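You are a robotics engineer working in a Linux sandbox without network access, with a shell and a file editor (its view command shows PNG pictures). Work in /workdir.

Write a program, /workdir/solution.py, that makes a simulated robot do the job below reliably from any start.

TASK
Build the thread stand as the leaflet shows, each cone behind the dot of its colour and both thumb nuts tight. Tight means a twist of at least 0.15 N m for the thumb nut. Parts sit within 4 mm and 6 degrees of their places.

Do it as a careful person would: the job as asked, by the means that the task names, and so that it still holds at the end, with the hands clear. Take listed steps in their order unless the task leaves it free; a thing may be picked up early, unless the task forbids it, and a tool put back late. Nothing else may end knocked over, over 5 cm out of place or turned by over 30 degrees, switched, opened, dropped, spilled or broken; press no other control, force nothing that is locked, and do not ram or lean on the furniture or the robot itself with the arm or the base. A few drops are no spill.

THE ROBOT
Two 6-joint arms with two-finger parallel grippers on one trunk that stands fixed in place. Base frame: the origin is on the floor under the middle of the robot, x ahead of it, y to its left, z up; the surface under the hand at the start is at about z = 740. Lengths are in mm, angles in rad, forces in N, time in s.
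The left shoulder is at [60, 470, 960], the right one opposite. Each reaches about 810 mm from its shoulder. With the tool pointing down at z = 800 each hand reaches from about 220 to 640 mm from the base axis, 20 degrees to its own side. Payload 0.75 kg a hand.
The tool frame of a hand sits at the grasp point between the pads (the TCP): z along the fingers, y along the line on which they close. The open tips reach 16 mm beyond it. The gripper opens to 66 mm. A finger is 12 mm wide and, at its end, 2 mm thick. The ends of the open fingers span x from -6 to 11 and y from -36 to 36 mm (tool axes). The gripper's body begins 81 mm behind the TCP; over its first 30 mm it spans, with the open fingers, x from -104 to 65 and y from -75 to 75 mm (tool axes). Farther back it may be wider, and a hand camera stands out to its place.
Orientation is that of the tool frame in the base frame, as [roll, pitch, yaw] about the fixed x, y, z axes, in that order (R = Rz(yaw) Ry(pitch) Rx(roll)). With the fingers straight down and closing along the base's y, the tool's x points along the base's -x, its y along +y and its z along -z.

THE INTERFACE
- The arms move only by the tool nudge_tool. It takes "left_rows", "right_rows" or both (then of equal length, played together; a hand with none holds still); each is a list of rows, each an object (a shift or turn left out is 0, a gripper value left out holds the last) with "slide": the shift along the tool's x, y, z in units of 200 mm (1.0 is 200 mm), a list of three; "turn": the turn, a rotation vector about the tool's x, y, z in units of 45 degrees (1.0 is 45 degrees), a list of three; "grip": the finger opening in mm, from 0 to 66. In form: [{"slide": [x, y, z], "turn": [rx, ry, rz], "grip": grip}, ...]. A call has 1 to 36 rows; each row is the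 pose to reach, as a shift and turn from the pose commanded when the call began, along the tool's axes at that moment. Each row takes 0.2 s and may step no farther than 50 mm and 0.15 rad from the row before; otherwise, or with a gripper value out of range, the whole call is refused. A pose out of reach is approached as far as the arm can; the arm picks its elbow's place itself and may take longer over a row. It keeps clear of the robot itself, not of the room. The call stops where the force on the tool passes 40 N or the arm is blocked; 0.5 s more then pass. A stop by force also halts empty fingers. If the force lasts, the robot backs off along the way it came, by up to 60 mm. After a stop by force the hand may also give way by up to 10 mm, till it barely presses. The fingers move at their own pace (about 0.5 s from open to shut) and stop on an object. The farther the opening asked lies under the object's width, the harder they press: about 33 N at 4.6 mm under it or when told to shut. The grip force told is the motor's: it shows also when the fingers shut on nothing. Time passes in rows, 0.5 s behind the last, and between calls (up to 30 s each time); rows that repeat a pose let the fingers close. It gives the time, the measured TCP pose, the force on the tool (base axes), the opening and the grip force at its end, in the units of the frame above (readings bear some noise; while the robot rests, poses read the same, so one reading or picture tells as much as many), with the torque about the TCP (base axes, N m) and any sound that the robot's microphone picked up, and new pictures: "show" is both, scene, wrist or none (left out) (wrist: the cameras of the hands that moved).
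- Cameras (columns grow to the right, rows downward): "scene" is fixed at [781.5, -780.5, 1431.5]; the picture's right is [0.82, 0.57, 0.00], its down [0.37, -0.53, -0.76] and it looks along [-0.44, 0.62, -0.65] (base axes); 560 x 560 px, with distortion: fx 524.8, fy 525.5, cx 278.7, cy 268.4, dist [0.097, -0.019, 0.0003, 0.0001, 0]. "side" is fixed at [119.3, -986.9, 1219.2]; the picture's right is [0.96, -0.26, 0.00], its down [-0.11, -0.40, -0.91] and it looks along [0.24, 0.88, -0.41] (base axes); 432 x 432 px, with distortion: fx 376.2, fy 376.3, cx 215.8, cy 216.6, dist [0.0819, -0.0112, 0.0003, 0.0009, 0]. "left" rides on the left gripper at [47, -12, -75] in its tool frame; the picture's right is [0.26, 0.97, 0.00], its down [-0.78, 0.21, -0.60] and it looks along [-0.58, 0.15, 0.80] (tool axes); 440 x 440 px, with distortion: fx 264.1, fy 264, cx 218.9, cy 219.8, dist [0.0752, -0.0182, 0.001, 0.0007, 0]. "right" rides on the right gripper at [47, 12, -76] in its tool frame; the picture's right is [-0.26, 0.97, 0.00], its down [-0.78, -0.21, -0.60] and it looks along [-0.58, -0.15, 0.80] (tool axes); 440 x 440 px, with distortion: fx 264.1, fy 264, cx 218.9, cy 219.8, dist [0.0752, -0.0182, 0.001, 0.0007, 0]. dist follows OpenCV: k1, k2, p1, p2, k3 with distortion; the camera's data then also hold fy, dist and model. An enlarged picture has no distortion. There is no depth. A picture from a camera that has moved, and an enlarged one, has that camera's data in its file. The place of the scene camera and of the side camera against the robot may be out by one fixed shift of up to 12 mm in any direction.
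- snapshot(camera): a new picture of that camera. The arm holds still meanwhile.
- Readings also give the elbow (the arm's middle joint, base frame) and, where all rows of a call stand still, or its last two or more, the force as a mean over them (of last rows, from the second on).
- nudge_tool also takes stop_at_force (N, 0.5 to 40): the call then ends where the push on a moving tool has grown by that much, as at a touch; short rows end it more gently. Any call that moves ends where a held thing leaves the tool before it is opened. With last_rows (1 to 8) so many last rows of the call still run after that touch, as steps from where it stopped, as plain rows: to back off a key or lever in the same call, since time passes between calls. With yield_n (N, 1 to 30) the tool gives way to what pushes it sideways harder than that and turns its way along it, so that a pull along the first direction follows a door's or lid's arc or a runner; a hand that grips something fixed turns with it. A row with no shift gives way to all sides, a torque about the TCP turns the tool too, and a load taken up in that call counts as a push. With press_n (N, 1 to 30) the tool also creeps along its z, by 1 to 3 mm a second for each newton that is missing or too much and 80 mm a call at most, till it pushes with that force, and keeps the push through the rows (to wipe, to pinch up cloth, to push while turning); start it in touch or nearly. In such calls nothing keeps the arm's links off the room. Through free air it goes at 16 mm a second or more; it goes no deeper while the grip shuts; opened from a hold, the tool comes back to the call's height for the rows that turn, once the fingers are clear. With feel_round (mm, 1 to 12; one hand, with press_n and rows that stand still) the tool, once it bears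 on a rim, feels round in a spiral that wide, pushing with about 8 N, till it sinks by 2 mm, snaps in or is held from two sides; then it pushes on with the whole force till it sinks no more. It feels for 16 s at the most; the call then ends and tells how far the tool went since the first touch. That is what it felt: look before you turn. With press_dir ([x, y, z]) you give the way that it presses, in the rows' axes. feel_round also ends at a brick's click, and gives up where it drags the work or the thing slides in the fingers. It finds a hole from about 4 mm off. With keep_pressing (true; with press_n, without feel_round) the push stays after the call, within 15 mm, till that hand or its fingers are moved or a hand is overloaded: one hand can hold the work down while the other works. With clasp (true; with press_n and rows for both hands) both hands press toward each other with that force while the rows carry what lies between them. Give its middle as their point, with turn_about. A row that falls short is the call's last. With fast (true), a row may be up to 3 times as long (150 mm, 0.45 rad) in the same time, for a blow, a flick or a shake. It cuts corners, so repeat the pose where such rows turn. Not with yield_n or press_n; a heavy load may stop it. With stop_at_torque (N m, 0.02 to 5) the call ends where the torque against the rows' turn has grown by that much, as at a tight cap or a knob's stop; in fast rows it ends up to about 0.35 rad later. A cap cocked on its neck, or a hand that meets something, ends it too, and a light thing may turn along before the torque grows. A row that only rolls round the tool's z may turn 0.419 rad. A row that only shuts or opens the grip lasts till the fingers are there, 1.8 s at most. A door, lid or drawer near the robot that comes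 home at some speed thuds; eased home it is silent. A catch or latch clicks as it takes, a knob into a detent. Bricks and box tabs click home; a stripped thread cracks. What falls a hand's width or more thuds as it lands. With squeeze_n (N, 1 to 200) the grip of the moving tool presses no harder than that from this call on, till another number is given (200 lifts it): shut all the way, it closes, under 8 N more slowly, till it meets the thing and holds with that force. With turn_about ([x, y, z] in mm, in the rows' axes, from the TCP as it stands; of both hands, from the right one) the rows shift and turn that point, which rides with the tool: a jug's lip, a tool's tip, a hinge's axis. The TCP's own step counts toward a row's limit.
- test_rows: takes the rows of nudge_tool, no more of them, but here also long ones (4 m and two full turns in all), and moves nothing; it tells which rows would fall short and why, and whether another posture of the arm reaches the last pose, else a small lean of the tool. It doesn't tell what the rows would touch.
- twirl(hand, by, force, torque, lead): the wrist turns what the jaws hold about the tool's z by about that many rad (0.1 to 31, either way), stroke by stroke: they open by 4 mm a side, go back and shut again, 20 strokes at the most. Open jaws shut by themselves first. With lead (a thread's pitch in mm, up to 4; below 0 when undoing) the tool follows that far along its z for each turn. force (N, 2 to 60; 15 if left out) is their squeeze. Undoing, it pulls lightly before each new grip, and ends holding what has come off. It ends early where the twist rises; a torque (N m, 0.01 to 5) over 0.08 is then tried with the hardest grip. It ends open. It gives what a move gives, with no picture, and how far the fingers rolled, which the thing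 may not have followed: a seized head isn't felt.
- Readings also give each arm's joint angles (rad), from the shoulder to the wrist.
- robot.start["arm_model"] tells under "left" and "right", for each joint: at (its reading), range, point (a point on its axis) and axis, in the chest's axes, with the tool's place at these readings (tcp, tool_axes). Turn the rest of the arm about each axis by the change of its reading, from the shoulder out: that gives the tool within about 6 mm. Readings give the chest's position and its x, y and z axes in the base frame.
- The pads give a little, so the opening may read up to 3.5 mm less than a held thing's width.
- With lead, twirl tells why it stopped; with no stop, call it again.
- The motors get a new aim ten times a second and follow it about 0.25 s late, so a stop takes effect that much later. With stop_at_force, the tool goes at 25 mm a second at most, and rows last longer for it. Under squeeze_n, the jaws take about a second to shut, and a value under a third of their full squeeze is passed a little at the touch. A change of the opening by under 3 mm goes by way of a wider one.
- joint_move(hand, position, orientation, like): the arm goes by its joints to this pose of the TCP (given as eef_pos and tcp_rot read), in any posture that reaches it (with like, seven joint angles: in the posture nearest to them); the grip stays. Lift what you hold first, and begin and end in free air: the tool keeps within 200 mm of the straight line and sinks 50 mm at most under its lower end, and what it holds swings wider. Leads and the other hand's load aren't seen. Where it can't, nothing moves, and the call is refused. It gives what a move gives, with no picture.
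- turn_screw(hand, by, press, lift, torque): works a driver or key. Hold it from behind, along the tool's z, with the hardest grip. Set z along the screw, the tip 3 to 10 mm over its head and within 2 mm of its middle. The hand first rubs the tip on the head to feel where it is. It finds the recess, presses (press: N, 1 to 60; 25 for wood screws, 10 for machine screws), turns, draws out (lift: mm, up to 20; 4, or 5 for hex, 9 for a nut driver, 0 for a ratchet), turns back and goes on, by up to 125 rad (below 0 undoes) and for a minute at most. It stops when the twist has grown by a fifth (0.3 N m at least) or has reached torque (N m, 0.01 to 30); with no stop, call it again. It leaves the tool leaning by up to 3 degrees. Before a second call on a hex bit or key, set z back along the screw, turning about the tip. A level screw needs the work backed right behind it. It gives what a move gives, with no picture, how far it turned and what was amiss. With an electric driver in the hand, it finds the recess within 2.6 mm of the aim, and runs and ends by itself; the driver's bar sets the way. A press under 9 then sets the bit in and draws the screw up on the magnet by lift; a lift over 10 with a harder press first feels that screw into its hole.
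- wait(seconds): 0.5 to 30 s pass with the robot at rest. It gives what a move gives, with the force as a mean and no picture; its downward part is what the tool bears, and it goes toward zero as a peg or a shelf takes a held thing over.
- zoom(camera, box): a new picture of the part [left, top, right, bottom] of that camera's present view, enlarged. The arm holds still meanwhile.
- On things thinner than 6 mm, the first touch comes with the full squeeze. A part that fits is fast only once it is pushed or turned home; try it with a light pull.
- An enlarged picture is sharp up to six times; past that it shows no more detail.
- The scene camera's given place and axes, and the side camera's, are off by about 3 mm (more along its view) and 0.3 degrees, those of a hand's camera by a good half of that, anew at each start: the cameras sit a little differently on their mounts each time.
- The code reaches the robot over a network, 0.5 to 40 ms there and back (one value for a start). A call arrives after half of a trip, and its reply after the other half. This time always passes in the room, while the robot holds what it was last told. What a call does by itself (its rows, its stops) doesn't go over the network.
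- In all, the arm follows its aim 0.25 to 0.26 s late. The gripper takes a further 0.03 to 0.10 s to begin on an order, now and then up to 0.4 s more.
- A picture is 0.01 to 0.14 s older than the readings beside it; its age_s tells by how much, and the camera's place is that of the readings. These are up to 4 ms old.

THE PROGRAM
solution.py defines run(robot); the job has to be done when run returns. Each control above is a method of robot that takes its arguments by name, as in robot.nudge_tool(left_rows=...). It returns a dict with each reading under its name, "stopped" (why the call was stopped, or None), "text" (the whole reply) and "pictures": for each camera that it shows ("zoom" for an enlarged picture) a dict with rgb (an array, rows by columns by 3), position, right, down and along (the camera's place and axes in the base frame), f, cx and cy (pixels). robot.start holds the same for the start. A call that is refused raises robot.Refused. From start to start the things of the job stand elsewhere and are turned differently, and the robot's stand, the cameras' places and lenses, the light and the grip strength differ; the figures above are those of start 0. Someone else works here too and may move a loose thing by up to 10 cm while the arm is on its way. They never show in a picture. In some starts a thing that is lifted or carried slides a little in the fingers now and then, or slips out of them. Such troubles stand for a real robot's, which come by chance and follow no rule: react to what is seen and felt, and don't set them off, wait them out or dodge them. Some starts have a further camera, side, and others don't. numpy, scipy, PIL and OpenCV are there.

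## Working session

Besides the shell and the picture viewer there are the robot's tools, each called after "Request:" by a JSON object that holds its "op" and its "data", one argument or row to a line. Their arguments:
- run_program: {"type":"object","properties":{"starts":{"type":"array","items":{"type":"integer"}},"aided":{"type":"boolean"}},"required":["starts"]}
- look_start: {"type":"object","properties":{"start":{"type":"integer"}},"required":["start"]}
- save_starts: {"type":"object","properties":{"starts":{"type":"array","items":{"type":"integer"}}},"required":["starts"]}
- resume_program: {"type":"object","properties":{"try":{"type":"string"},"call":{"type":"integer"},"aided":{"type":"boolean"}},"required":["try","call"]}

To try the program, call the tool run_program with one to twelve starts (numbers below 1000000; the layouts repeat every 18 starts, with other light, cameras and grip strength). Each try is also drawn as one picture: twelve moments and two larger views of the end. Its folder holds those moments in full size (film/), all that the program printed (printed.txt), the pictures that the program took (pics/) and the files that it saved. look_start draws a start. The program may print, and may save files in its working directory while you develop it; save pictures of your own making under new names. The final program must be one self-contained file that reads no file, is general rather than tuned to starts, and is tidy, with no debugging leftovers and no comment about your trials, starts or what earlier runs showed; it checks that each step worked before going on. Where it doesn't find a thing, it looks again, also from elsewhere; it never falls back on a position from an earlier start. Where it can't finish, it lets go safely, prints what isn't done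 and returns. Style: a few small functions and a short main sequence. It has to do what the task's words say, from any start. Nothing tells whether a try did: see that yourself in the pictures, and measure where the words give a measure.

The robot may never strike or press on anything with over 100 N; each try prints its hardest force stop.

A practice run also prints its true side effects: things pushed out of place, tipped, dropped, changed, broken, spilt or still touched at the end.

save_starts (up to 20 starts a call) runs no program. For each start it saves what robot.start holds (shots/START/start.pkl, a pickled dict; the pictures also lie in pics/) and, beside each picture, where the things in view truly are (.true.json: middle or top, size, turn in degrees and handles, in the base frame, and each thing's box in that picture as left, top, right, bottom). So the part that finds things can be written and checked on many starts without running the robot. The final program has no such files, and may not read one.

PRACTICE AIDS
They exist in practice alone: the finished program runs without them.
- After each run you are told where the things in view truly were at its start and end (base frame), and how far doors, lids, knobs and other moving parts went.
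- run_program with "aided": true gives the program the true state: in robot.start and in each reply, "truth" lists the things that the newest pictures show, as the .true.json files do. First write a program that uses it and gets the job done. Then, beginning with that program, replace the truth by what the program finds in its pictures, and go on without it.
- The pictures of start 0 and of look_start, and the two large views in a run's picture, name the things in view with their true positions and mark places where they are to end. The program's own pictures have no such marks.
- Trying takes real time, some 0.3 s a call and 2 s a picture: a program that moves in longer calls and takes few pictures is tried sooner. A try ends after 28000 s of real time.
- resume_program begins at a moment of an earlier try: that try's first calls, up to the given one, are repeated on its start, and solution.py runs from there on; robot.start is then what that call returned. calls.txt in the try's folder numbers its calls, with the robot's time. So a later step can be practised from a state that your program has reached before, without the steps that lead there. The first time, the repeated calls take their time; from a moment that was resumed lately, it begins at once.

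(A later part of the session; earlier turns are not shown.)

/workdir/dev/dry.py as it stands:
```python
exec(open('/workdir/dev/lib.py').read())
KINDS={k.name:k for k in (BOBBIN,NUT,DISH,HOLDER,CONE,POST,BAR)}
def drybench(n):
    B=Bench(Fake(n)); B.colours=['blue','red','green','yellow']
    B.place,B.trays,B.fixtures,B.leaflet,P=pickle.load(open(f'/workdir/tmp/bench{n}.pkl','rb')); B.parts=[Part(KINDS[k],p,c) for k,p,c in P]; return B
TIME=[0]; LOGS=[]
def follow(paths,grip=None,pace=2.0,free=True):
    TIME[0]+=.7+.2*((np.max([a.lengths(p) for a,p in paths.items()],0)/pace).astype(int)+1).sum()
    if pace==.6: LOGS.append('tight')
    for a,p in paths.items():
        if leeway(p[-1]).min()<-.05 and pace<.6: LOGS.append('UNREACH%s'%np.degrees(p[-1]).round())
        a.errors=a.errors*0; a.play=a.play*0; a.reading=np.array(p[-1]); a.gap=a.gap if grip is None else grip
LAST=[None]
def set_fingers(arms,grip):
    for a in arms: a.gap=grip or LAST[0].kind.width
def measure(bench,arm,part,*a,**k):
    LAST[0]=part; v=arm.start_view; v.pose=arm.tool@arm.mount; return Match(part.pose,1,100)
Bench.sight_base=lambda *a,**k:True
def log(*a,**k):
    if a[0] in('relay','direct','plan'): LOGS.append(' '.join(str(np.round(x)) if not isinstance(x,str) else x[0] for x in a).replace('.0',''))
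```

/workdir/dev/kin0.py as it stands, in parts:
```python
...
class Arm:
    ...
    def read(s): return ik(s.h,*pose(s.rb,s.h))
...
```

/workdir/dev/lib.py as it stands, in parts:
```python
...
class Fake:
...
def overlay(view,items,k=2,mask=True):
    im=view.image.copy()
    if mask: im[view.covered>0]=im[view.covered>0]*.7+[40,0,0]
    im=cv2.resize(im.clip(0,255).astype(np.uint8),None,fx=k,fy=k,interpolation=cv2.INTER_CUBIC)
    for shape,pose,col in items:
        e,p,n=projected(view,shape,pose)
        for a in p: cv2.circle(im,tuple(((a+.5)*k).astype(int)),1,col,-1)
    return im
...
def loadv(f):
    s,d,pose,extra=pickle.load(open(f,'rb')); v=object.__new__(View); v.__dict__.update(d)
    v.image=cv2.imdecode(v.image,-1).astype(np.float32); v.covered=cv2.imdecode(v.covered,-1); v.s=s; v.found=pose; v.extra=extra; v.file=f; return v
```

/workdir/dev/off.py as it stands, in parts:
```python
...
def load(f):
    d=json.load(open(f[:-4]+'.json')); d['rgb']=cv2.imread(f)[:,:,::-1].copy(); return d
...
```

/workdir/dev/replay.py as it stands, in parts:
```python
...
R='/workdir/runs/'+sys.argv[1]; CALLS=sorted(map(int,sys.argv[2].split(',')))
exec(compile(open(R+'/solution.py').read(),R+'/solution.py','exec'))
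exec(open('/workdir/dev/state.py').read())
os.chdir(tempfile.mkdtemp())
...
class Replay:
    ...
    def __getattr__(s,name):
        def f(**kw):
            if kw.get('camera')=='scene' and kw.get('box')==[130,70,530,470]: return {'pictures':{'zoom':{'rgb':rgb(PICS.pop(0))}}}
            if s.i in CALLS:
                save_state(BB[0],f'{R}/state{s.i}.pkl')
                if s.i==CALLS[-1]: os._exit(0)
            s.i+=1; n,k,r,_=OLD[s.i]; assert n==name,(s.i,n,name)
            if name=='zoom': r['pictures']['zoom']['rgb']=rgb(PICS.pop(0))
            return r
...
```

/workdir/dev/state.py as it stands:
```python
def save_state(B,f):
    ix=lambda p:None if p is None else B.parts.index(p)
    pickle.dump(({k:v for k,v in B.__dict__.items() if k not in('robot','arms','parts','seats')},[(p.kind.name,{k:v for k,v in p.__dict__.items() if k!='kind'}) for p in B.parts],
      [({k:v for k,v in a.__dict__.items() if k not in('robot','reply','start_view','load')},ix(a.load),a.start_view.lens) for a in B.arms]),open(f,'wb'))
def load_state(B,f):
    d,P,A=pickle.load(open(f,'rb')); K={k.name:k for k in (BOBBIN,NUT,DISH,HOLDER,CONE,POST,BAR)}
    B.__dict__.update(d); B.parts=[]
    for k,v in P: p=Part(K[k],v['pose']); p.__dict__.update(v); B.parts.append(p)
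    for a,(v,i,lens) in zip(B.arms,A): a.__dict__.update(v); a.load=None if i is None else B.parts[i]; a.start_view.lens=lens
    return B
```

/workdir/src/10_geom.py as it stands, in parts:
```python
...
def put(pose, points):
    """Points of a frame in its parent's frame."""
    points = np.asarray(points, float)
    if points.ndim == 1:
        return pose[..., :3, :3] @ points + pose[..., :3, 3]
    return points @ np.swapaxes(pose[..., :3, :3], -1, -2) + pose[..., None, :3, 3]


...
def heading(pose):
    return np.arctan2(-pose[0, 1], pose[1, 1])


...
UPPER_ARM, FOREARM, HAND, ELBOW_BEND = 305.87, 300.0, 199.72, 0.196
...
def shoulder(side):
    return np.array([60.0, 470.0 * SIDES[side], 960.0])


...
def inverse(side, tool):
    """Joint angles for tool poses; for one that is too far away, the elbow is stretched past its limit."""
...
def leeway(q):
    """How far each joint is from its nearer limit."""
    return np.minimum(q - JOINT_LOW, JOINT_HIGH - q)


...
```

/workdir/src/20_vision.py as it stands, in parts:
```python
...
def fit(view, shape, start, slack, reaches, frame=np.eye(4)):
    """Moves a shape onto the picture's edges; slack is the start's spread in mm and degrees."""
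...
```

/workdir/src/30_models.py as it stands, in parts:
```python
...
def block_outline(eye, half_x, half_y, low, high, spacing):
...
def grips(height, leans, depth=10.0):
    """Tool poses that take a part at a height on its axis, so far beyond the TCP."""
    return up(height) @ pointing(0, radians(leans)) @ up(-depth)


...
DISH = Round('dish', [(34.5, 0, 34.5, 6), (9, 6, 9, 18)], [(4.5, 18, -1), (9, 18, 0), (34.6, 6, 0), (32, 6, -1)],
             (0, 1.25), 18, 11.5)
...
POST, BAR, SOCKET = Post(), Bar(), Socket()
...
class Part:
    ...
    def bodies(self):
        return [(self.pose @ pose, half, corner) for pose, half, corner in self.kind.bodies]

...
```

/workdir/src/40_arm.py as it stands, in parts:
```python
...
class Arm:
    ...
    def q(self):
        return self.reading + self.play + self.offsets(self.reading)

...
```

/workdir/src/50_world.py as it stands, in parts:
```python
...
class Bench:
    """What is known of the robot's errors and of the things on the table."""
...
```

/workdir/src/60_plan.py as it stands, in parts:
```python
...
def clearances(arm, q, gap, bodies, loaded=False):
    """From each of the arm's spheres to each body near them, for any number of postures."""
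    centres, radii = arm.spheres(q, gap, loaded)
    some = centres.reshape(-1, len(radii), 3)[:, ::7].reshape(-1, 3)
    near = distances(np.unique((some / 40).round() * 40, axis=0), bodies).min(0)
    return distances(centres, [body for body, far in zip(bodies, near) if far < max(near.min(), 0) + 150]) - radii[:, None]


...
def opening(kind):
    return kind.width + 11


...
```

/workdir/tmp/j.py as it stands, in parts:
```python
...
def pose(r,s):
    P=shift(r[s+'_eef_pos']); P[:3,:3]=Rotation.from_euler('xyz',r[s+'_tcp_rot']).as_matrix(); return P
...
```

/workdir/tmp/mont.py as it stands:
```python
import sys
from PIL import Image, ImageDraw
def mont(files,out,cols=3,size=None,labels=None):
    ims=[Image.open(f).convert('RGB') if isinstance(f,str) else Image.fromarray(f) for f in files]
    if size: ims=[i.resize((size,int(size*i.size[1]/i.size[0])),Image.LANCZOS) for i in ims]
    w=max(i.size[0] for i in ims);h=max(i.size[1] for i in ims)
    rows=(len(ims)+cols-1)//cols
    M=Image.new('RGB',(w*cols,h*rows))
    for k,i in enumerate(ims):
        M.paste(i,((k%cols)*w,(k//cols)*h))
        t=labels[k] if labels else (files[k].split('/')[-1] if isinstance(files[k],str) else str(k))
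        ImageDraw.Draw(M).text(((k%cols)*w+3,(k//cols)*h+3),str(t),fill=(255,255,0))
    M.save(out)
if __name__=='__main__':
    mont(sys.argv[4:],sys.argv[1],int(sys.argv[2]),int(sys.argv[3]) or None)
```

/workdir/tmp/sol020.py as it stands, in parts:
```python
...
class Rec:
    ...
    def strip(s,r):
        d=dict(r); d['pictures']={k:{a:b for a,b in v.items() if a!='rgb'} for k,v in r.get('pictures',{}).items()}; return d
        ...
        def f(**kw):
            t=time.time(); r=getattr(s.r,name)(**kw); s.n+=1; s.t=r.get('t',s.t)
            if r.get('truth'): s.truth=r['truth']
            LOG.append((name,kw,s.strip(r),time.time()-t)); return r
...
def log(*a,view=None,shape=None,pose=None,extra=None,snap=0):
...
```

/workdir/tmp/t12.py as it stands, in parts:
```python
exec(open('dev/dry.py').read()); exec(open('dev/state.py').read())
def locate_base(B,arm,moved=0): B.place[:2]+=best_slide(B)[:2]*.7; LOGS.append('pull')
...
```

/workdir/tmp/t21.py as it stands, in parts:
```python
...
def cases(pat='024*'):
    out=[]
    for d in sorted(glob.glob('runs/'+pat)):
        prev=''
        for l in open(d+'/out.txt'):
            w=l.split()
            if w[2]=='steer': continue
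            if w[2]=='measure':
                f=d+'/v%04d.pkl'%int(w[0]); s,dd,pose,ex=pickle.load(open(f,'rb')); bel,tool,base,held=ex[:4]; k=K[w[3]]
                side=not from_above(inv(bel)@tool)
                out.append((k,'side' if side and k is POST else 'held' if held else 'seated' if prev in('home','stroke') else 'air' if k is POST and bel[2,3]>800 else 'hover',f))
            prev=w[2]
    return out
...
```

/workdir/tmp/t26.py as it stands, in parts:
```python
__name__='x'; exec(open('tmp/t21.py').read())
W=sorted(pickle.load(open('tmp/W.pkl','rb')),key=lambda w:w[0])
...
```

View /workdir/tmp/a.png

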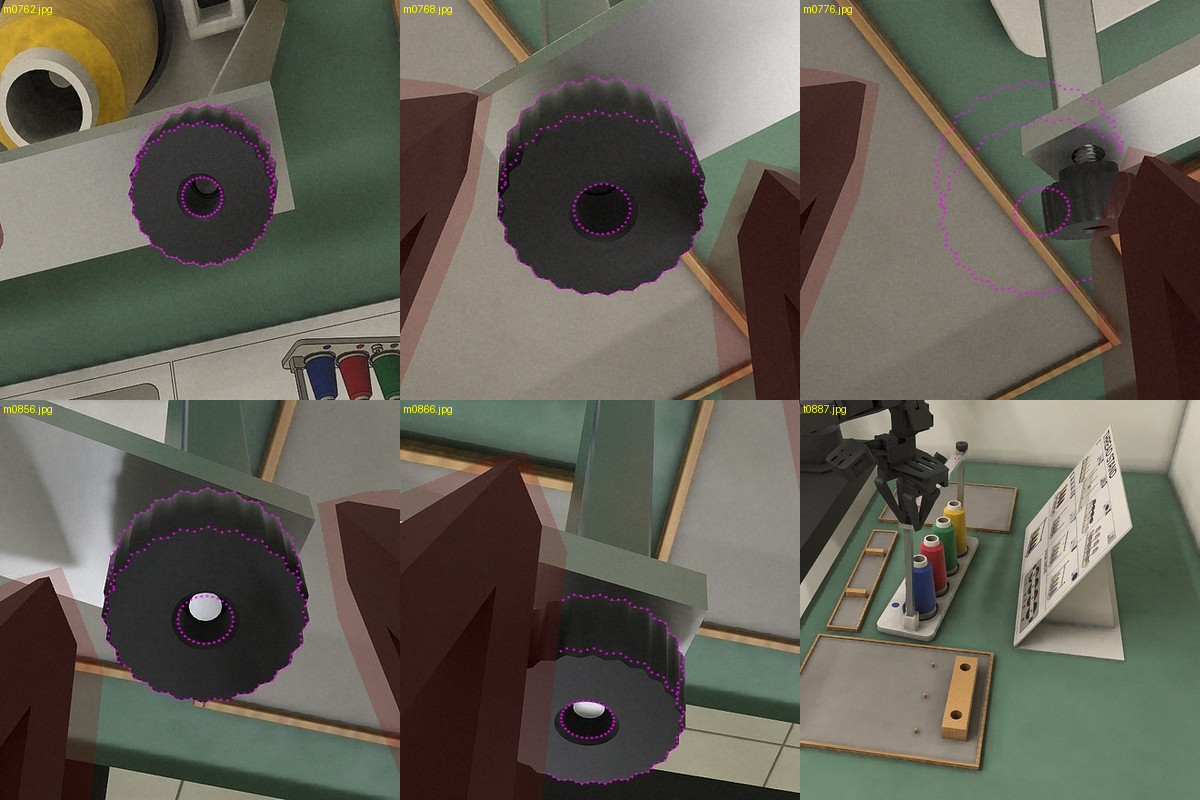

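```bash
cd /workdir && for s in runs/025*/out.txt runs/024_start19/out.txt; do sed -n '/seat thumb/,$p' $s | grep -e engage -e 'measure stud' | sed 's/.*engage//; s/.*stud/S/' | cut -d']' -f1 | tr '\n' '|'; echo; done | cut -c1-200; python3 - <<'EOF'
import pickle,collections,re
for st in (25,39,40):
    L=pickle.load(open(f'/workdir/runs/025_start{st}/log.pkl','rb'))
    for i,(n,k,r,_) in enumerate(L):
        if n in('zoom','start'): continue
        e=[l for l in r['text'].split('\n') if ': [' not in l and not l.startswith(('t:','left_','right_','chest')) and l.strip()]
        if e: print(st,i,' '.join(e)[:210])
EOF
sed 's/            if s.i in CALLS:/            if s.i%40==0 or s.i in(862,863): print(s.i,*[np.degrees(a.trim).round(1).ravel() for a in BB[0].arms],flush=True) if BB else 0\n            if s.i in CALLS:/' dev/replay.py > tmp/rp.py; timeout 550 python3 tmp/rp.py 025_start25 864
```

```text
S left 0.00 0 [0. 0. 0.| [ 2.9 -1.5 -5.3|S right 0.00 0 [0. 0. 0.| [ 0.4 -0.6 -5.6|
S left 0.00 0 [0. 0. 0.| [-0. -2.1 -5. |S right 0.92 35 [-1.2 -0.5 -0. | [ 0.2 0.1 -5.3|
S left 0.00 0 [0. 0. 0.| [-0.4 -0.9 -3.9|S left 0.00 0 [0. 0. 0.| [-0.6 -0.2 -5. |
S left 0.00 0 [0. 0. 0.| [ 2. -2.3 -5.8|S right 0.00 0 [0. 0. 0.| [ 2.4 1.7 -5.8|
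S left 0.00 0 [0. 0. 0.| [ 1.3 -0.9 -6. |S right 0.00 0 [0. 0. 0.| [ 1.8 1.2 -6. |
S left 0.00 0 [0. 0. 0.| [ 0.4 -0.4 -4.5|S right 0.00 0 [0. 0. 0.| [-0.2 0.9 -7.1|
S left 0.00 0 [0. 0. 0.| [ 1.6 -0.8 -6.2|S right 0.00 0 [0. 0. 0.| [ 0.7 1.2 -6.1|
S left 0.00 0 [0. 0. 0.| [ 1.8 -1.8 -5.2|S right 0.00 0 [0. 0. 0.| [ 0.5 -0.1 -6.3|
S left 0.69 11 [-0.4 0.9 -0.2| [ 1.5 -2. -5.6|S right 0.00 0 [0. 0. 0.| [ 0.8 0.1 -5. |
S left 0.00 0 [0. 0. 0.| [ 1.1 -1.8 -6. |S right 0.00 0 [0. 0. 0.| [ 0.1 0.2 -5.9|


S left 0.87 33 [-0.2 0.1 -0. | [0 0|S right 0.92 35 [-0.2 0.9 -0.3| [0 0|
25 752 stopped in row 13 (left hand): the torque grew by the amount asked; the commanded pose is now the measured one
25 863 stopped in row 14 (right hand): the torque grew by the amount asked; the commanded pose is now the measured one
25 886 right hand out of reach, approached as far as the arm can: row 14 (row 14: joint 6 at its end (1 is at the shoulder); short by 1.0 mm and 0.07 rad)
25 970 stopped in row 2 (right hand): the torque grew by the amount asked; the commanded pose is now the measured one
25 988 right hand out of reach, approached as far as the arm can: row 1 (row 1: the arm is stretched; short by 31.0 mm and 0.0 rad)
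25 1153 stopped in row 2 (right hand): the torque grew by the amount asked; the commanded pose is now the measured one
39 750 stopped in row 13 (left hand): the torque grew by the amount asked; the commanded pose is now the measured one
39 855 stopped in row 14 (right hand): the torque grew by the amount asked; the commanded pose is now the measured one
39 878 right hand out of reach, approached as far as the arm can: row 14 (row 14: joint 6 at its end (1 is at the shoulder); short by 1.0 mm and 0.07 rad)
39 966 stopped in row 2 (right hand): the torque grew by the amount asked; the commanded pose is now the measured one
39 989 stopped in row 6 (right hand): the torque grew by the amount asked; the commanded pose is now the measured one
40 698 stopped in row 13 (left hand): the torque grew by the amount asked; the commanded pose is now the measured one
40 803 stopped in row 16 (right hand): the torque grew by the amount asked; the commanded pose is now the measured one
0 [0. 0. 0. 0. 0. 0. 0. 0. 0. 0. 0. 0.] [0. 0. 0. 0. 0. 0. 0. 0. 0. 0. 0. 0.]
40 [ 0.  -0.1  1.7 -0.1 -0.8 -0.2 -0.2 -0.3 -0.3 -0.2 -0.1 -0.1] [-0.1  0.5  0.4  0.3 -0.  -0.  -0.2  0.  -0.2 -0.  -0.  -0.1]
80 [ 0.2  0.4  0.2 -0.6  0.   0.4 -0.3  0.1 -0.2 -0.3 -0.2 -0. ] [-0.   0.4  0.8  0.1 -0.2 -0.1 -0.3 -0.1 -0.4  0.  -0.2 -0.2]
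120 [ 0.3  0.4  0.3 -0.4  0.1  0.4 -0.4  0.1 -0.2 -0.3 -0.  -0. ] [-0.3  0.5  0.3  0.5 -0.  -0.3 -0.3  0.  -0.2 -0.2 -0.2  0. ]
160 [ 0.1  0.4  0.9 -0.3 -0.5  0.  -0.2 -0.1 -0.4 -0.2 -0.  -0.1] [-0.3  0.6  0.4  0.5  0.2 -0.5 -0.2  0.  -0.3  0.  -0.   0.1]
200 [ 0.1  0.3  1.  -0.6 -0.3  0.3 -0.3 -0.1 -0.3 -0.3  0.2 -0.3] [-0.2  0.7  0.5 -0.  -0.2 -0.  -0.1 -0.2  0.  -0.   0.1  0. ]
240 [ 0.3  0.4  0.5 -0.4 -0.2  0.5 -0.1  0.  -0.1 -0.3  0.   0. ] [-0.   0.5  1.   0.  -0.5 -0.  -0.1  0.1 -0.3 -0.1 -0.1 -0.1]
280 [-0.2  0.8  0.7 -0.3 -0.4 -0.  -0.   0.   0.2 -0.2 -0.2 -0.1] [-0.3  0.5  0.7  0.3 -0.3 -0.3 -0.2  0.  -0.3  0.  -0.   0. ]
320 [-0.1  0.4  0.6 -0.7 -0.2 -0.   0.1 -0.  -0.   0.4 -0.1  0. ] [-0.3  0.5  0.7  0.3 -0.3 -0.3 -0.2  0.  -0.3  0.  -0.   0. ]
360 [ 0.3  0.3  0.4 -0.4 -0.   0.3 -0.1  0.  -0.1  0.3 -0.1 -0.1] [ 0.   0.5  0.9  0.7 -0.4 -0.4 -0.1 -0.1 -0.3  0.2 -0.1 -0. ]
400 [ 0.3  0.3  0.4 -0.4 -0.   0.3 -0.1  0.  -0.1  0.3 -0.1 -0.1] [ 0.2  0.4  0.5  1.  -0.2 -0.5  0.  -0.  -0.1  0.3 -0.2 -0.1]
440 [ 0.3  0.3  0.4 -0.4 -0.   0.3 -0.1  0.  -0.1  0.3 -0.1 -0.1] [-0.1  0.5  0.4  0.6 -0.1 -0.2 -0.   0.1 -0.   0.  -0.2 -0.1]
480 [ 0.3  0.3  0.4 -0.4 -0.   0.3 -0.1  0.  -0.1  0.3 -0.1 -0.1] [-0.   0.6  0.5  0.5 -0.2 -0.5 -0.1 -0.1 -0.1  0.3  0.   0.1]
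520 [ 0.3  0.3  0.4 -0.4 -0.   0.3 -0.1  0.  -0.1  0.3 -0.1 -0.1] [-0.2  0.4  0.7  0.4 -0.4 -0.1 -0.2  0.  -0.3  0.2 -0.3 -0.2]
560 [-0.1  0.5  0.6 -0.3 -0.   0.2 -0.   0.1 -0.1  0.  -0.2 -0.1] [-0.2  0.5  0.4  0.5 -0.  -0.4 -0.3  0.  -0.2  0.  -0.1 -0. ]
600 [ 0.   0.5  0.4 -0.5  0.1  0.1 -0.1  0.1 -0.2 -0.2 -0.1 -0.1] [-0.4  0.5  0.4  0.6 -0.  -0.4 -0.2  0.1 -0.  -0.1 -0.1 -0.2]
640 [ 0.1  0.5  0.3  0.2  0.   0.2 -0.   0.1 -0.2 -0.2 -0.1 -0.2] [-0.3  0.6  0.1  0.6 -0.2 -0.4 -0.3  0.1 -0.   0.   0.  -0.1]
680 [ 0.1  0.4  0.7 -0.1 -0.1  0.2  0.1  0.  -0.2 -0.  -0.3 -0.2] [-0.5  0.5  0.2  0.5 -0.1 -0.3 -0.   0.1 -0.1  0.1 -0.   0. ]
720 [ 0.3  0.4  0.5 -0.4  0.1  0.4 -0.1  0.  -0.3 -0.2 -0.2 -0.1] [-0.2  0.6  0.4  0.4 -0.1 -0.3 -0.1 -0.  -0.1 -0.  -0.2 -0.1]
760 [ 0.3  0.4  0.5 -0.4  0.1  0.4 -0.1  0.  -0.3 -0.2 -0.2 -0.1] [-0.1  0.1  0.1  0.2 -0.1  1.2  0.   0.1  0.1 -0.  -0.1  0.1]
800 [-0.   0.4  1.  -0.3 -0.2 -0.   0.1 -0.  -0.1 -0.1 -0.1 -0.1] [-0.1  0.2 -0.   0.2 -0.   0.9 -0.   0.1  0.1 -0.  -0.2 -0.1]
840 [-0.   0.4  1.3 -0.3 -0.3 -0.1  0.  -0.  -0.1 -0.1 -0.2 -0.1] [-0.1  0.2 -0.   0.2 -0.   0.9 -0.   0.1  0.1 -0.  -0.2 -0.1]
862 [-0.   0.4  1.3 -0.3 -0.5 -0.2  0.  -0.1 -0.3 -0.2 -0.2 -0.1] [-0.1  0.2 -0.   0.2 -0.   0.9 -0.   0.1  0.1 -0.  -0.2 -0.1]
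863 [-0.   0.4  1.3 -0.3 -0.5 -0.2  0.  -0.1 -0.3 -0.2 -0.2 -0.1] [-0.1  0.2 -0.   0.2 -0.   0.9 -0.   0.1  0.1 -0.  -0.2 -0.1]
```

```bash
cd /workdir && cat > tmp/ls.py <<'EOF'
__name__='x'; exec(open('tmp/t21.py').read())
# ls.py runpat kind sit  -> files sorted by share
C=[(float([w for w in pickle.load(open(f,'rb'))[0].split() if w[0].isdigit()][0]),f) for k,sit,f in cases(sys.argv[1]) if k.name.startswith(sys.argv[2]) and sit==sys.argv[3]]
C.sort(); print(' '.join('%d'%(100*s) for s,f in C[:40]),file=sys.stderr); print(' '.join(f.replace('/v','/m').replace('.pkl','.jpg') for s,f in C[:int(sys.argv[4])]))
EOF
sed -i "s/w=l.split()$/w=l.split()+['']/" tmp/t21.py; F=$(python3 tmp/ls.py '025*' post air 9); echo $F; python3 tmp/mont.py tmp/a.png 3 440 $F
```

```text
runs/025_start23/m0609.jpg runs/025_start34/m0515.jpg runs/025_start23/m0615.jpg runs/025_start34/m0521.jpg runs/025_start23/m0621.jpg runs/025_start28/m0558.jpg runs/025_start34/m0527.jpg runs/025_start32/m0567.jpg runs/025_start25/m0564.jpg31 32 33 34 38 43 62 65 68 71 78 79 79 79 80 82 83
```

View /workdir/tmp/a.png

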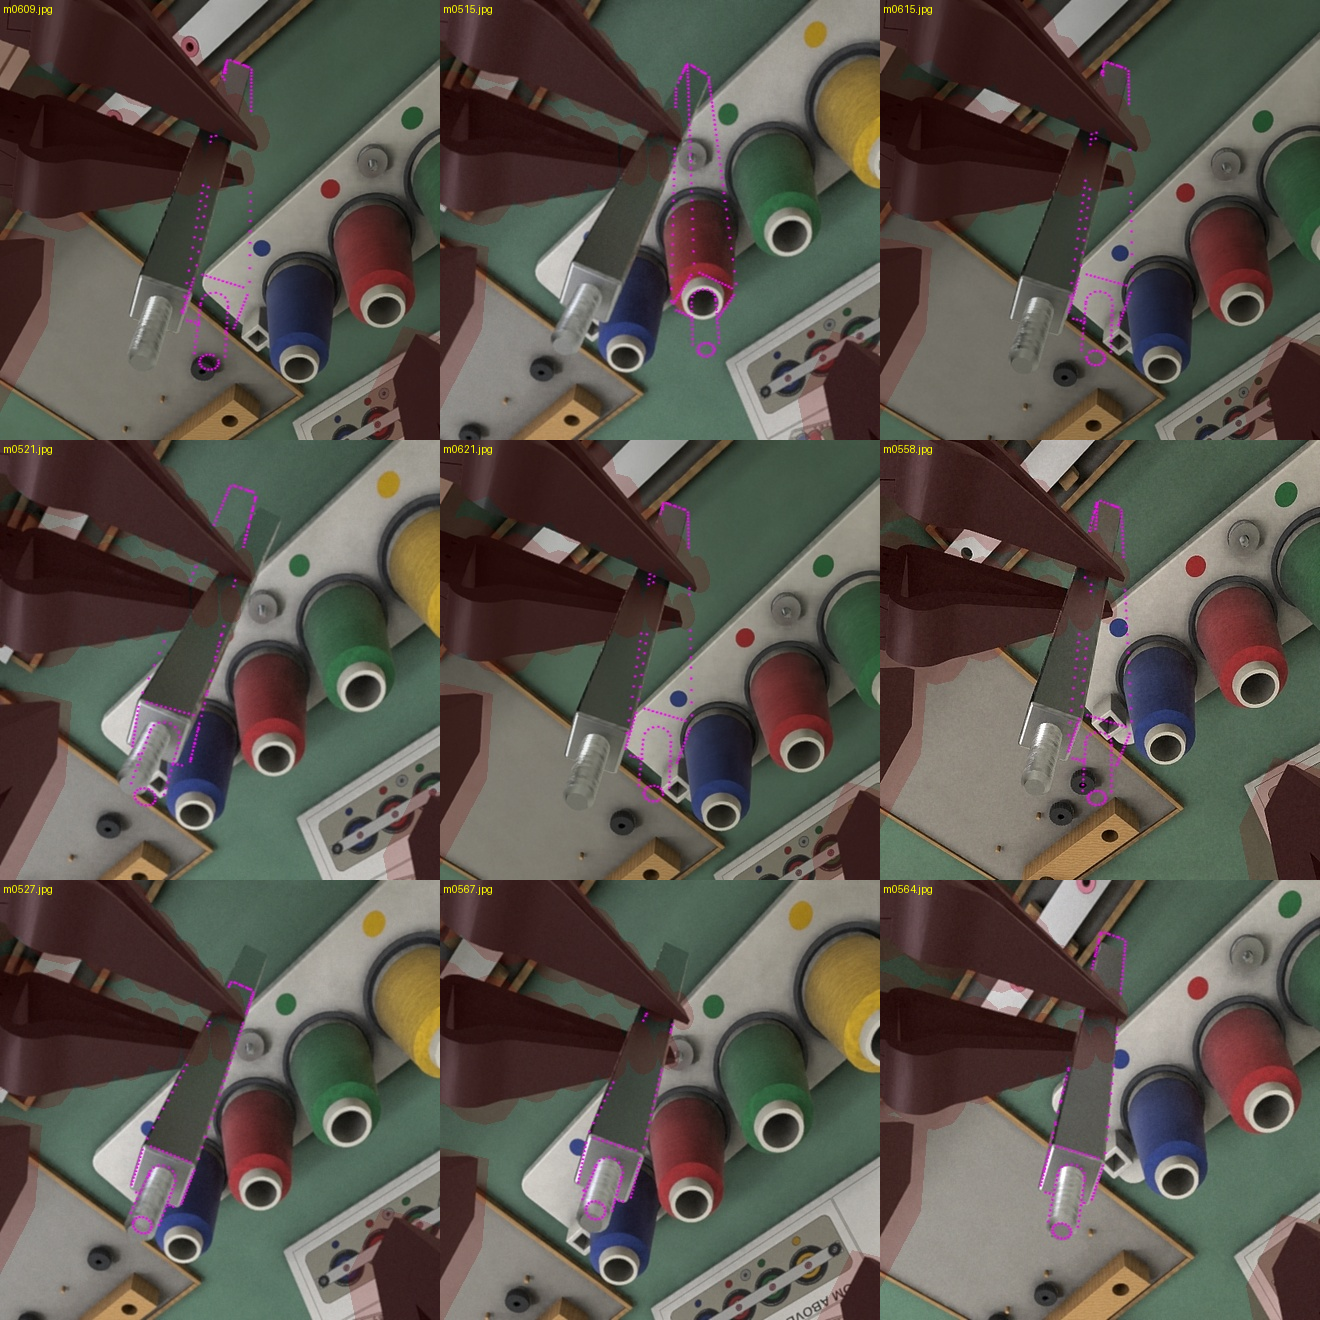

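```bash
cd /workdir && cat > tmp/slide.py <<'EOF'
import glob,re,sys,numpy as np
for f in sorted(glob.glob('/workdir/runs/%s*/out.txt'%sys.argv[1])):
    last=None; out=[]
    for l in open(f):
        w=l.split()+['']*3
        if w[2] in('gap','engage','TROUBLE'): last=None
        if w[2]=='measure': kind=w[3]; d=[float(x) for x in re.findall(r'-?\d+\.?\d*',l.split('[')[1])]
        if w[2]=='hold' and kind not in('guide','post'):
            if last is not None and np.linalg.norm(d[:3])>3: out.append('%s:%s%s'%(w[0],kind,np.round(d[:3]).astype(int)))
            last=1
    print(f.split('/')[3],' '.join(out))
EOF
python3 tmp/slide.py 025; sed -i 's/^exec(compile(open(R/from functools import partial\nexec(compile(open(R/' dev/replay.py; python3 dev/replay.py 025_start44 104,241; cat > tmp/t27.py <<'EOF'
exec(open('dev/dry.py').read()); exec(open('dev/state.py').read())
B=load_state(Bench(Fake(8)),'runs/025_start44/state241.pkl'); p=[p for p in B.loose if p.kind is DISH][0]; print(p.pose[:3,3]); a=B.arms[0]
for lean in (-50,-55,-60,-65,-70):
  for h,d in ((11.5,10),(13,13)):
    T=(p.pose@DISH.turns[:,None]@grips(h,[lean],d))[:,0]; q=inverse('right',T); i=leeway(q).min(-1).argmax()
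    W=put(T,[0,0,-HAND])-shoulder('right'); i=norm(W,axis=1).argmin()
    print(lean,h,d,'span',norm(W[i]).round(),'lifted',norm(W[i]+[0,0,45]).round(),leeway(q[i]).min().round(2),clearances(a,q[i:i+1],opening(DISH),B.bodies(p)).min(-2).min().round(1))
print(np.sqrt(UPPER_ARM**2+FOREARM**2+2*UPPER_ARM*FOREARM*np.cos(.52-.196)), Fake(0).start['arm_model']['right'])
EOF
python3 tmp/t27.py | cut -c1-900
```

```text
025_start23 
025_start25 277:dish[ 0  0 -4]
025_start28 
025_start32 
025_start34 
025_start35 
025_start36 430:cone[ 0  0 -7]
025_start38 
025_start39 
025_start40 
025_start42 
025_start44 
[ 782.29 -425.22  740.  ]
-50 11.5 10 span 568.0 lifted 564.0 -0.09 -11.2
-50 13 13 span 565.0 lifted 561.0 -0.1 -9.0
-55 11.5 10 span 559.0 lifted 554.0 -0.24 -22.5
-55 13 13 span 556.0 lifted 551.0 -0.24 -21.8
-60 11.5 10 span 552.0 lifted 545.0 -0.2 -28.8
-60 13 13 span 549.0 lifted 542.0 -0.19 -28.3
-65 11.5 10 span 547.0 lifted 539.0 -0.36 -42.1
-65 13 13 span 544.0 lifted 536.0 -0.37 -39.3
-70 11.5 10 span 544.0 lifted 535.0 -0.42 -55.2
-70 13 13 span 541.0 lifted 531.0 -0.42 -52.7
597.9378953812512 {'at': [0.9067, 0.28327, 0.0, 1.25053, 0.00192, 1.62159, 0.90042], 'range': [[-3.05433, 3.05433], [-1.81514, 1.22173], [0.0, 0.0], [0.03491, 3.10669], [-3.05433, 3.05433], [-1.8326, 2.19911], [-3.05433, 3.05433]], 'point': [[60.0, -470.0, -48.1], [60.0, -470.0, 0.0], [60.0, -470.0, 0.0], [146.9, -358.9, 271.4], [270.1, -201.6, 278.8], [331.7, -122.9, 282.5], [330.7, -123.9, 177.7]], 'axis': [[0.0, 0.0, 1.0], [-0.7874, 0.6164, 0.0], [0.0, 0.0, 0.0], [-0.7874, 0.6164, 0.0], [0.616, 0.7869, 0.0369], [-0.7875, 0.6164, 0.0019], [-0.0101, -0.0098, -0.9999]], 'slides': [False, False, False, False, False, False, False], 'tcp': [329.8, -124.8, 82.7], 'tool_axes': [[-0.9999, -0.0054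, 0.0093], [-0.0055, 0.9999, -0.0097], [-0.0093, -0.0098, -0.9999]]}
```

```bash
cd /workdir && cat > tmp/t27.py <<'EOF'
exec(open('dev/dry.py').read()); exec(open('dev/state.py').read())
B=load_state(Bench(Fake(8)),'runs/025_start44/state241.pkl'); p=[p for p in B.loose if p.kind is DISH][0]; print(p.pose[:3,3]); a=B.arms[0]
for lean in (-35,-38,-40,-42,-45):
  for h,d in ((11.5,10),(13,12)):
    T=(p.pose@DISH.turns[:,None]@grips(h,[lean],d))[:,0]; q=inverse('right',T)
    W=put(T,[0,0,-HAND])-shoulder('right')
    for i in np.argsort(norm(W,axis=1))[:2]:
      c=clearances(a,q[i:i+1],opening(DISH),B.bodies(p))[0].min(-1)
      print(lean,h,d,'span',norm(W[i]).round(),leeway(q[i]),c.min().round(1),c.argmin())
for lean in (35,40,45,50):
    T=(p.pose@DISH.turns[:,None]@grips(11.5,[lean],10))[:,0]; q=inverse('right',T); W=put(T,[0,0,-HAND])-shoulder('right'); i=norm(W,axis=1).argmin()
    c=clearances(a,q[i:i+1],opening(DISH),B.bodies(p))[0].min(-1); print(lean,'span',norm(W[i]).round(),leeway(q[i]),c.min().round(1),c.argmin())
EOF
python3 tmp/t27.py; grep -e 'relay' -e direct runs/024_start26/out.txt | head; grep -B12 -m2 relay runs/024_start26/out.txt | tail -13
```

```text
[ 782.29 -425.22  740.  ]
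-35 11.5 10 span 605.0 [ 1.93 -0.13 -0.06  2.57  0.47 -0.15] 3.9 16
-35 11.5 10 span 608.0 [ 1.98 -0.13 -0.06  2.38  0.5   0.17] 4.1 16
-35 13 12 span 603.0 [ 1.93 -0.13 -0.06  2.57  0.47 -0.15] 6.9 16
-35 13 12 span 607.0 [ 1.98 -0.13 -0.06  2.38  0.5   0.17] 7.1 16
-38 11.5 10 span 596.0 [ 1.93 -0.1   0.03  2.56  0.36 -0.15] 3.6 16
-38 11.5 10 span 600.0 [ 1.99 -0.14 -0.05  2.35  0.43  0.2 ] 3.6 16
-38 13 12 span 595.0 [ 1.93 -0.08  0.06  2.56  0.35 -0.15] 6.7 16
-38 13 12 span 599.0 [ 1.99 -0.12 -0.02  2.34  0.42  0.2 ] 6.7 16
-40 11.5 10 span 591.0 [ 1.93 -0.07  0.12  2.55  0.27 -0.14] 3.6 16
-40 11.5 10 span 595.0 [ 1.99 -0.1   0.05  2.3   0.34  0.25] 3.6 16
-40 13 12 span 589.0 [ 1.93 -0.05  0.14  2.55  0.26 -0.14] 6.6 16
-40 13 12 span 594.0 [ 1.99 -0.08  0.08  2.3   0.34  0.25] 6.6 16
-42 11.5 10 span 586.0 [ 1.93 -0.04  0.19  2.54  0.19 -0.13] 3.6 16
-42 11.5 10 span 590.0 [ 1.99 -0.07  0.13  2.25  0.27  0.3 ] 3.6 16
-42 13 12 span 584.0 [ 1.93 -0.02  0.21  2.54  0.18 -0.13] 6.6 16
-42 13 12 span 589.0 [ 1.99 -0.05  0.15  2.24  0.26  0.31] 6.6 16
-45 11.5 10 span 579.0 [ 1.93 -0.01  0.28  2.52  0.08 -0.11] 1.7 12
-45 11.5 10 span 583.0 [ 2.   -0.04  0.22  2.14  0.17  0.41] 3.6 16
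-45 13 12 span 577.0 [ 1.93  0.    0.3   2.52  0.07 -0.1 ] 3.9 12
-45 13 12 span 582.0 [ 2.   -0.02  0.24  2.14  0.16  0.41] 6.5 16
35 span 605.0 [ 1.93 -0.13 -0.06  2.57  0.47  2.87] 3.9 20
40 span 591.0 [ 1.93 -0.07  0.12  2.55  0.27  2.86] 3.6 20
45 span 579.0 [ 1.93 -0.01  0.28  2.52  0.08  2.82] 3.6 20
50 span 568.0 [ 1.93  0.02  0.39  2.44 -0.09  2.75] 3.6 20
102 66s direct 15.36 right 10.00
128 106s relay [250. -48. 740.] 16.32 right 0.00
142 122s direct 6.90 left 0.00
170 152s direct 8.11 right -30.00
198 183s direct 4.90 right -10.00
227 213s relay [ 250. -192. 740.] 32.16 right 50.00
246 240s direct 6.72 right 0.00
269 262s direct 6.53 left -40.00
295 291s direct 2.78 left -30.00
214 201s steer [-1.5 -0.5 -1.1]
215 202s steer [0.5 0.7 0.4]
216 203s steer [-2.9 1. -1.6]
217 204s steer [1.2 1.4 3.9]
218 204s steer [-0.8 0.5 -1.6]
219 206s engage [0 0] [ -0. 0.8 -12.3] 2.90 4.50 4.20
222 210s down [0.6 1.3 1.4] -17.30 -17.50 12.10
223 210s measure dish right 0.62 50 [-0.1 -0.2 0. ] 0.13
223 210s hold [-2.2 0.1 19.2] [10.1 -0.1] 15.80
223 210s home 1.40
227 213s measure dish right 0.71 84 [-0.7 0.7 1.3] 0.12
227 213s === seat dish [109.5 11. 16. ]
227 213s relay [ 250. -192. 740.] 32.16 right 50.00
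```

```bash
cd /workdir && cat > tmp/t28.py <<'EOF'
__name__='x'; exec(open('tmp/t21.py').read())
foot=lambda eye:(lambda e:e[e[:,2]<24])(block_outline(eye,5.9,5.9,.2,25,1.0))
C=cases('025*'); ims=[]; seen=collections.Counter()
for i,(k,sit,f) in enumerate(C):
    if k is SOCKET:
        h=loadv(C[i-1][2]); v=loadv(f); key=f[:17]+v.s.split()[2]; seen[key]+=1
        if seen[key]>1: continue
        P=v.extra[1]@inv(h.extra[1])@h.found; v.covered*=0
        m=fit(v,foot,P,[2,2,.01,.01,.01,2],[14,9,5,3]); d=inv(v.extra[1])[:3,:3]@(m.pose-P)[:3,3]
        print(f[14:],v.s.split()[2],round(m.share,2),m.count,d,np.degrees(heading(inv(P)@m.pose)).round(1),np.degrees(heading(inv(v.found)@m.pose)).round(1))
        ims.append(cv2.resize(overlay(v,[(foot,P,(255,0,255)),(SOCKET.outline,v.found,(255,0,0))],1),(330,330),interpolation=cv2.INTER_AREA))
cv2.imwrite('tmp/a.png',np.vstack([np.hstack(ims[i:i+4]) for i in range(4,16,4)])[:,:,::-1])
EOF
python3 tmp/t28.py; for f in runs/025*/out.txt; do awk '/proof/{v=$5-$4; if(v>m)m=v; n++} !/proof/{if(n){printf "%.2f(%d) ",m,n}; n=0;m=0} /stroke/{g=$7} END{print "grip",g}' $f; done
```

```text
23/v0640.pkl left 0.87 26 [ 0.55  0.07 -0.1 ] -0.2 0.8
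23/v0702.pkl right 0.94 31 [-0.35  0.23  0.05] -0.6 0.3
25/v0581.pkl left 0.94 32 [-0.28 -0.1   0.03] 2.5 1.8
25/v0607.pkl right 0.88 30 [-0.27  0.04  0.04] -0.1 0.5
28/v0580.pkl left 0.93 28 [-0.16  0.22  0.02] 0.5 2.4
28/v0641.pkl right 0.85 29 [-0.3   0.23  0.04] -0.5 1.0
32/v0583.pkl left 0.77 23 [-0.84  0.12  0.21] 1.9 1.7
32/v0611.pkl right 0.67 22 [-0.32  0.18 -0.  ] -0.5 -0.1
34/v0540.pkl left 0.96 27 [-0.19  0.17  0.04] 1.7 3.1
34/v0784.pkl right 0.82 27 [-0.36  0.23 -0.  ] -0.6 0.6
35/v0593.pkl left 0.65 22 [-0.18  0.2   0.05] 1.6 -1.1
35/v0619.pkl right 0.42 8 [ 1.97  0.84 -0.22] -0.2 -0.8
36/v0535.pkl left 0.82 28 [-0.42  0.19  0.05] -0.6 -0.6
36/v0823.pkl right 0.79 27 [-0.35  0.17 -0.  ] -2.0 0.8
38/v0573.pkl left 0.82 28 [-0.1   0.05  0.01] 0.4 -0.3
38/v0728.pkl right 0.88 29 [-0.93 -0.21  0.01] 0.8 1.5
39/v0552.pkl left 0.94 32 [-0.36  0.05  0.05] 2.3 1.9
39/v0600.pkl right 0.94 31 [-0.24  0.27  0.  ] -1.0 0.2
40/v0520.pkl left 0.91 31 [-0.25  0.18  0.04] 0.4 -0.4
40/v0548.pkl right 0.91 31 [-1.22 -0.03  0.17] -0.7 0.8
42/v0620.pkl left 0.69 20 [-0.25  0.25  0.04] 1.4 2.3
0.29(10) 0.04(10) 0.25(4) grip 32.90
0.24(5) 0.09(10) 0.24(1) 0.32(2) grip 33.40
grip 33.00
0.26(5) 0.04(10) 0.28(7) grip 33.80
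0.28(3) 0.24(2) grip 33.00
0.25(6) 0.06(10) 0.31(6) grip 32.70
0.28(10) 0.26(9) grip 33.20
0.22(10) 0.26(10) grip 27.70
0.24(5) 0.01(10) 0.11(10) 0.37(2) grip 32.90
0.25(3) 0.24(10) grip 33.20
grip 
grip 
```

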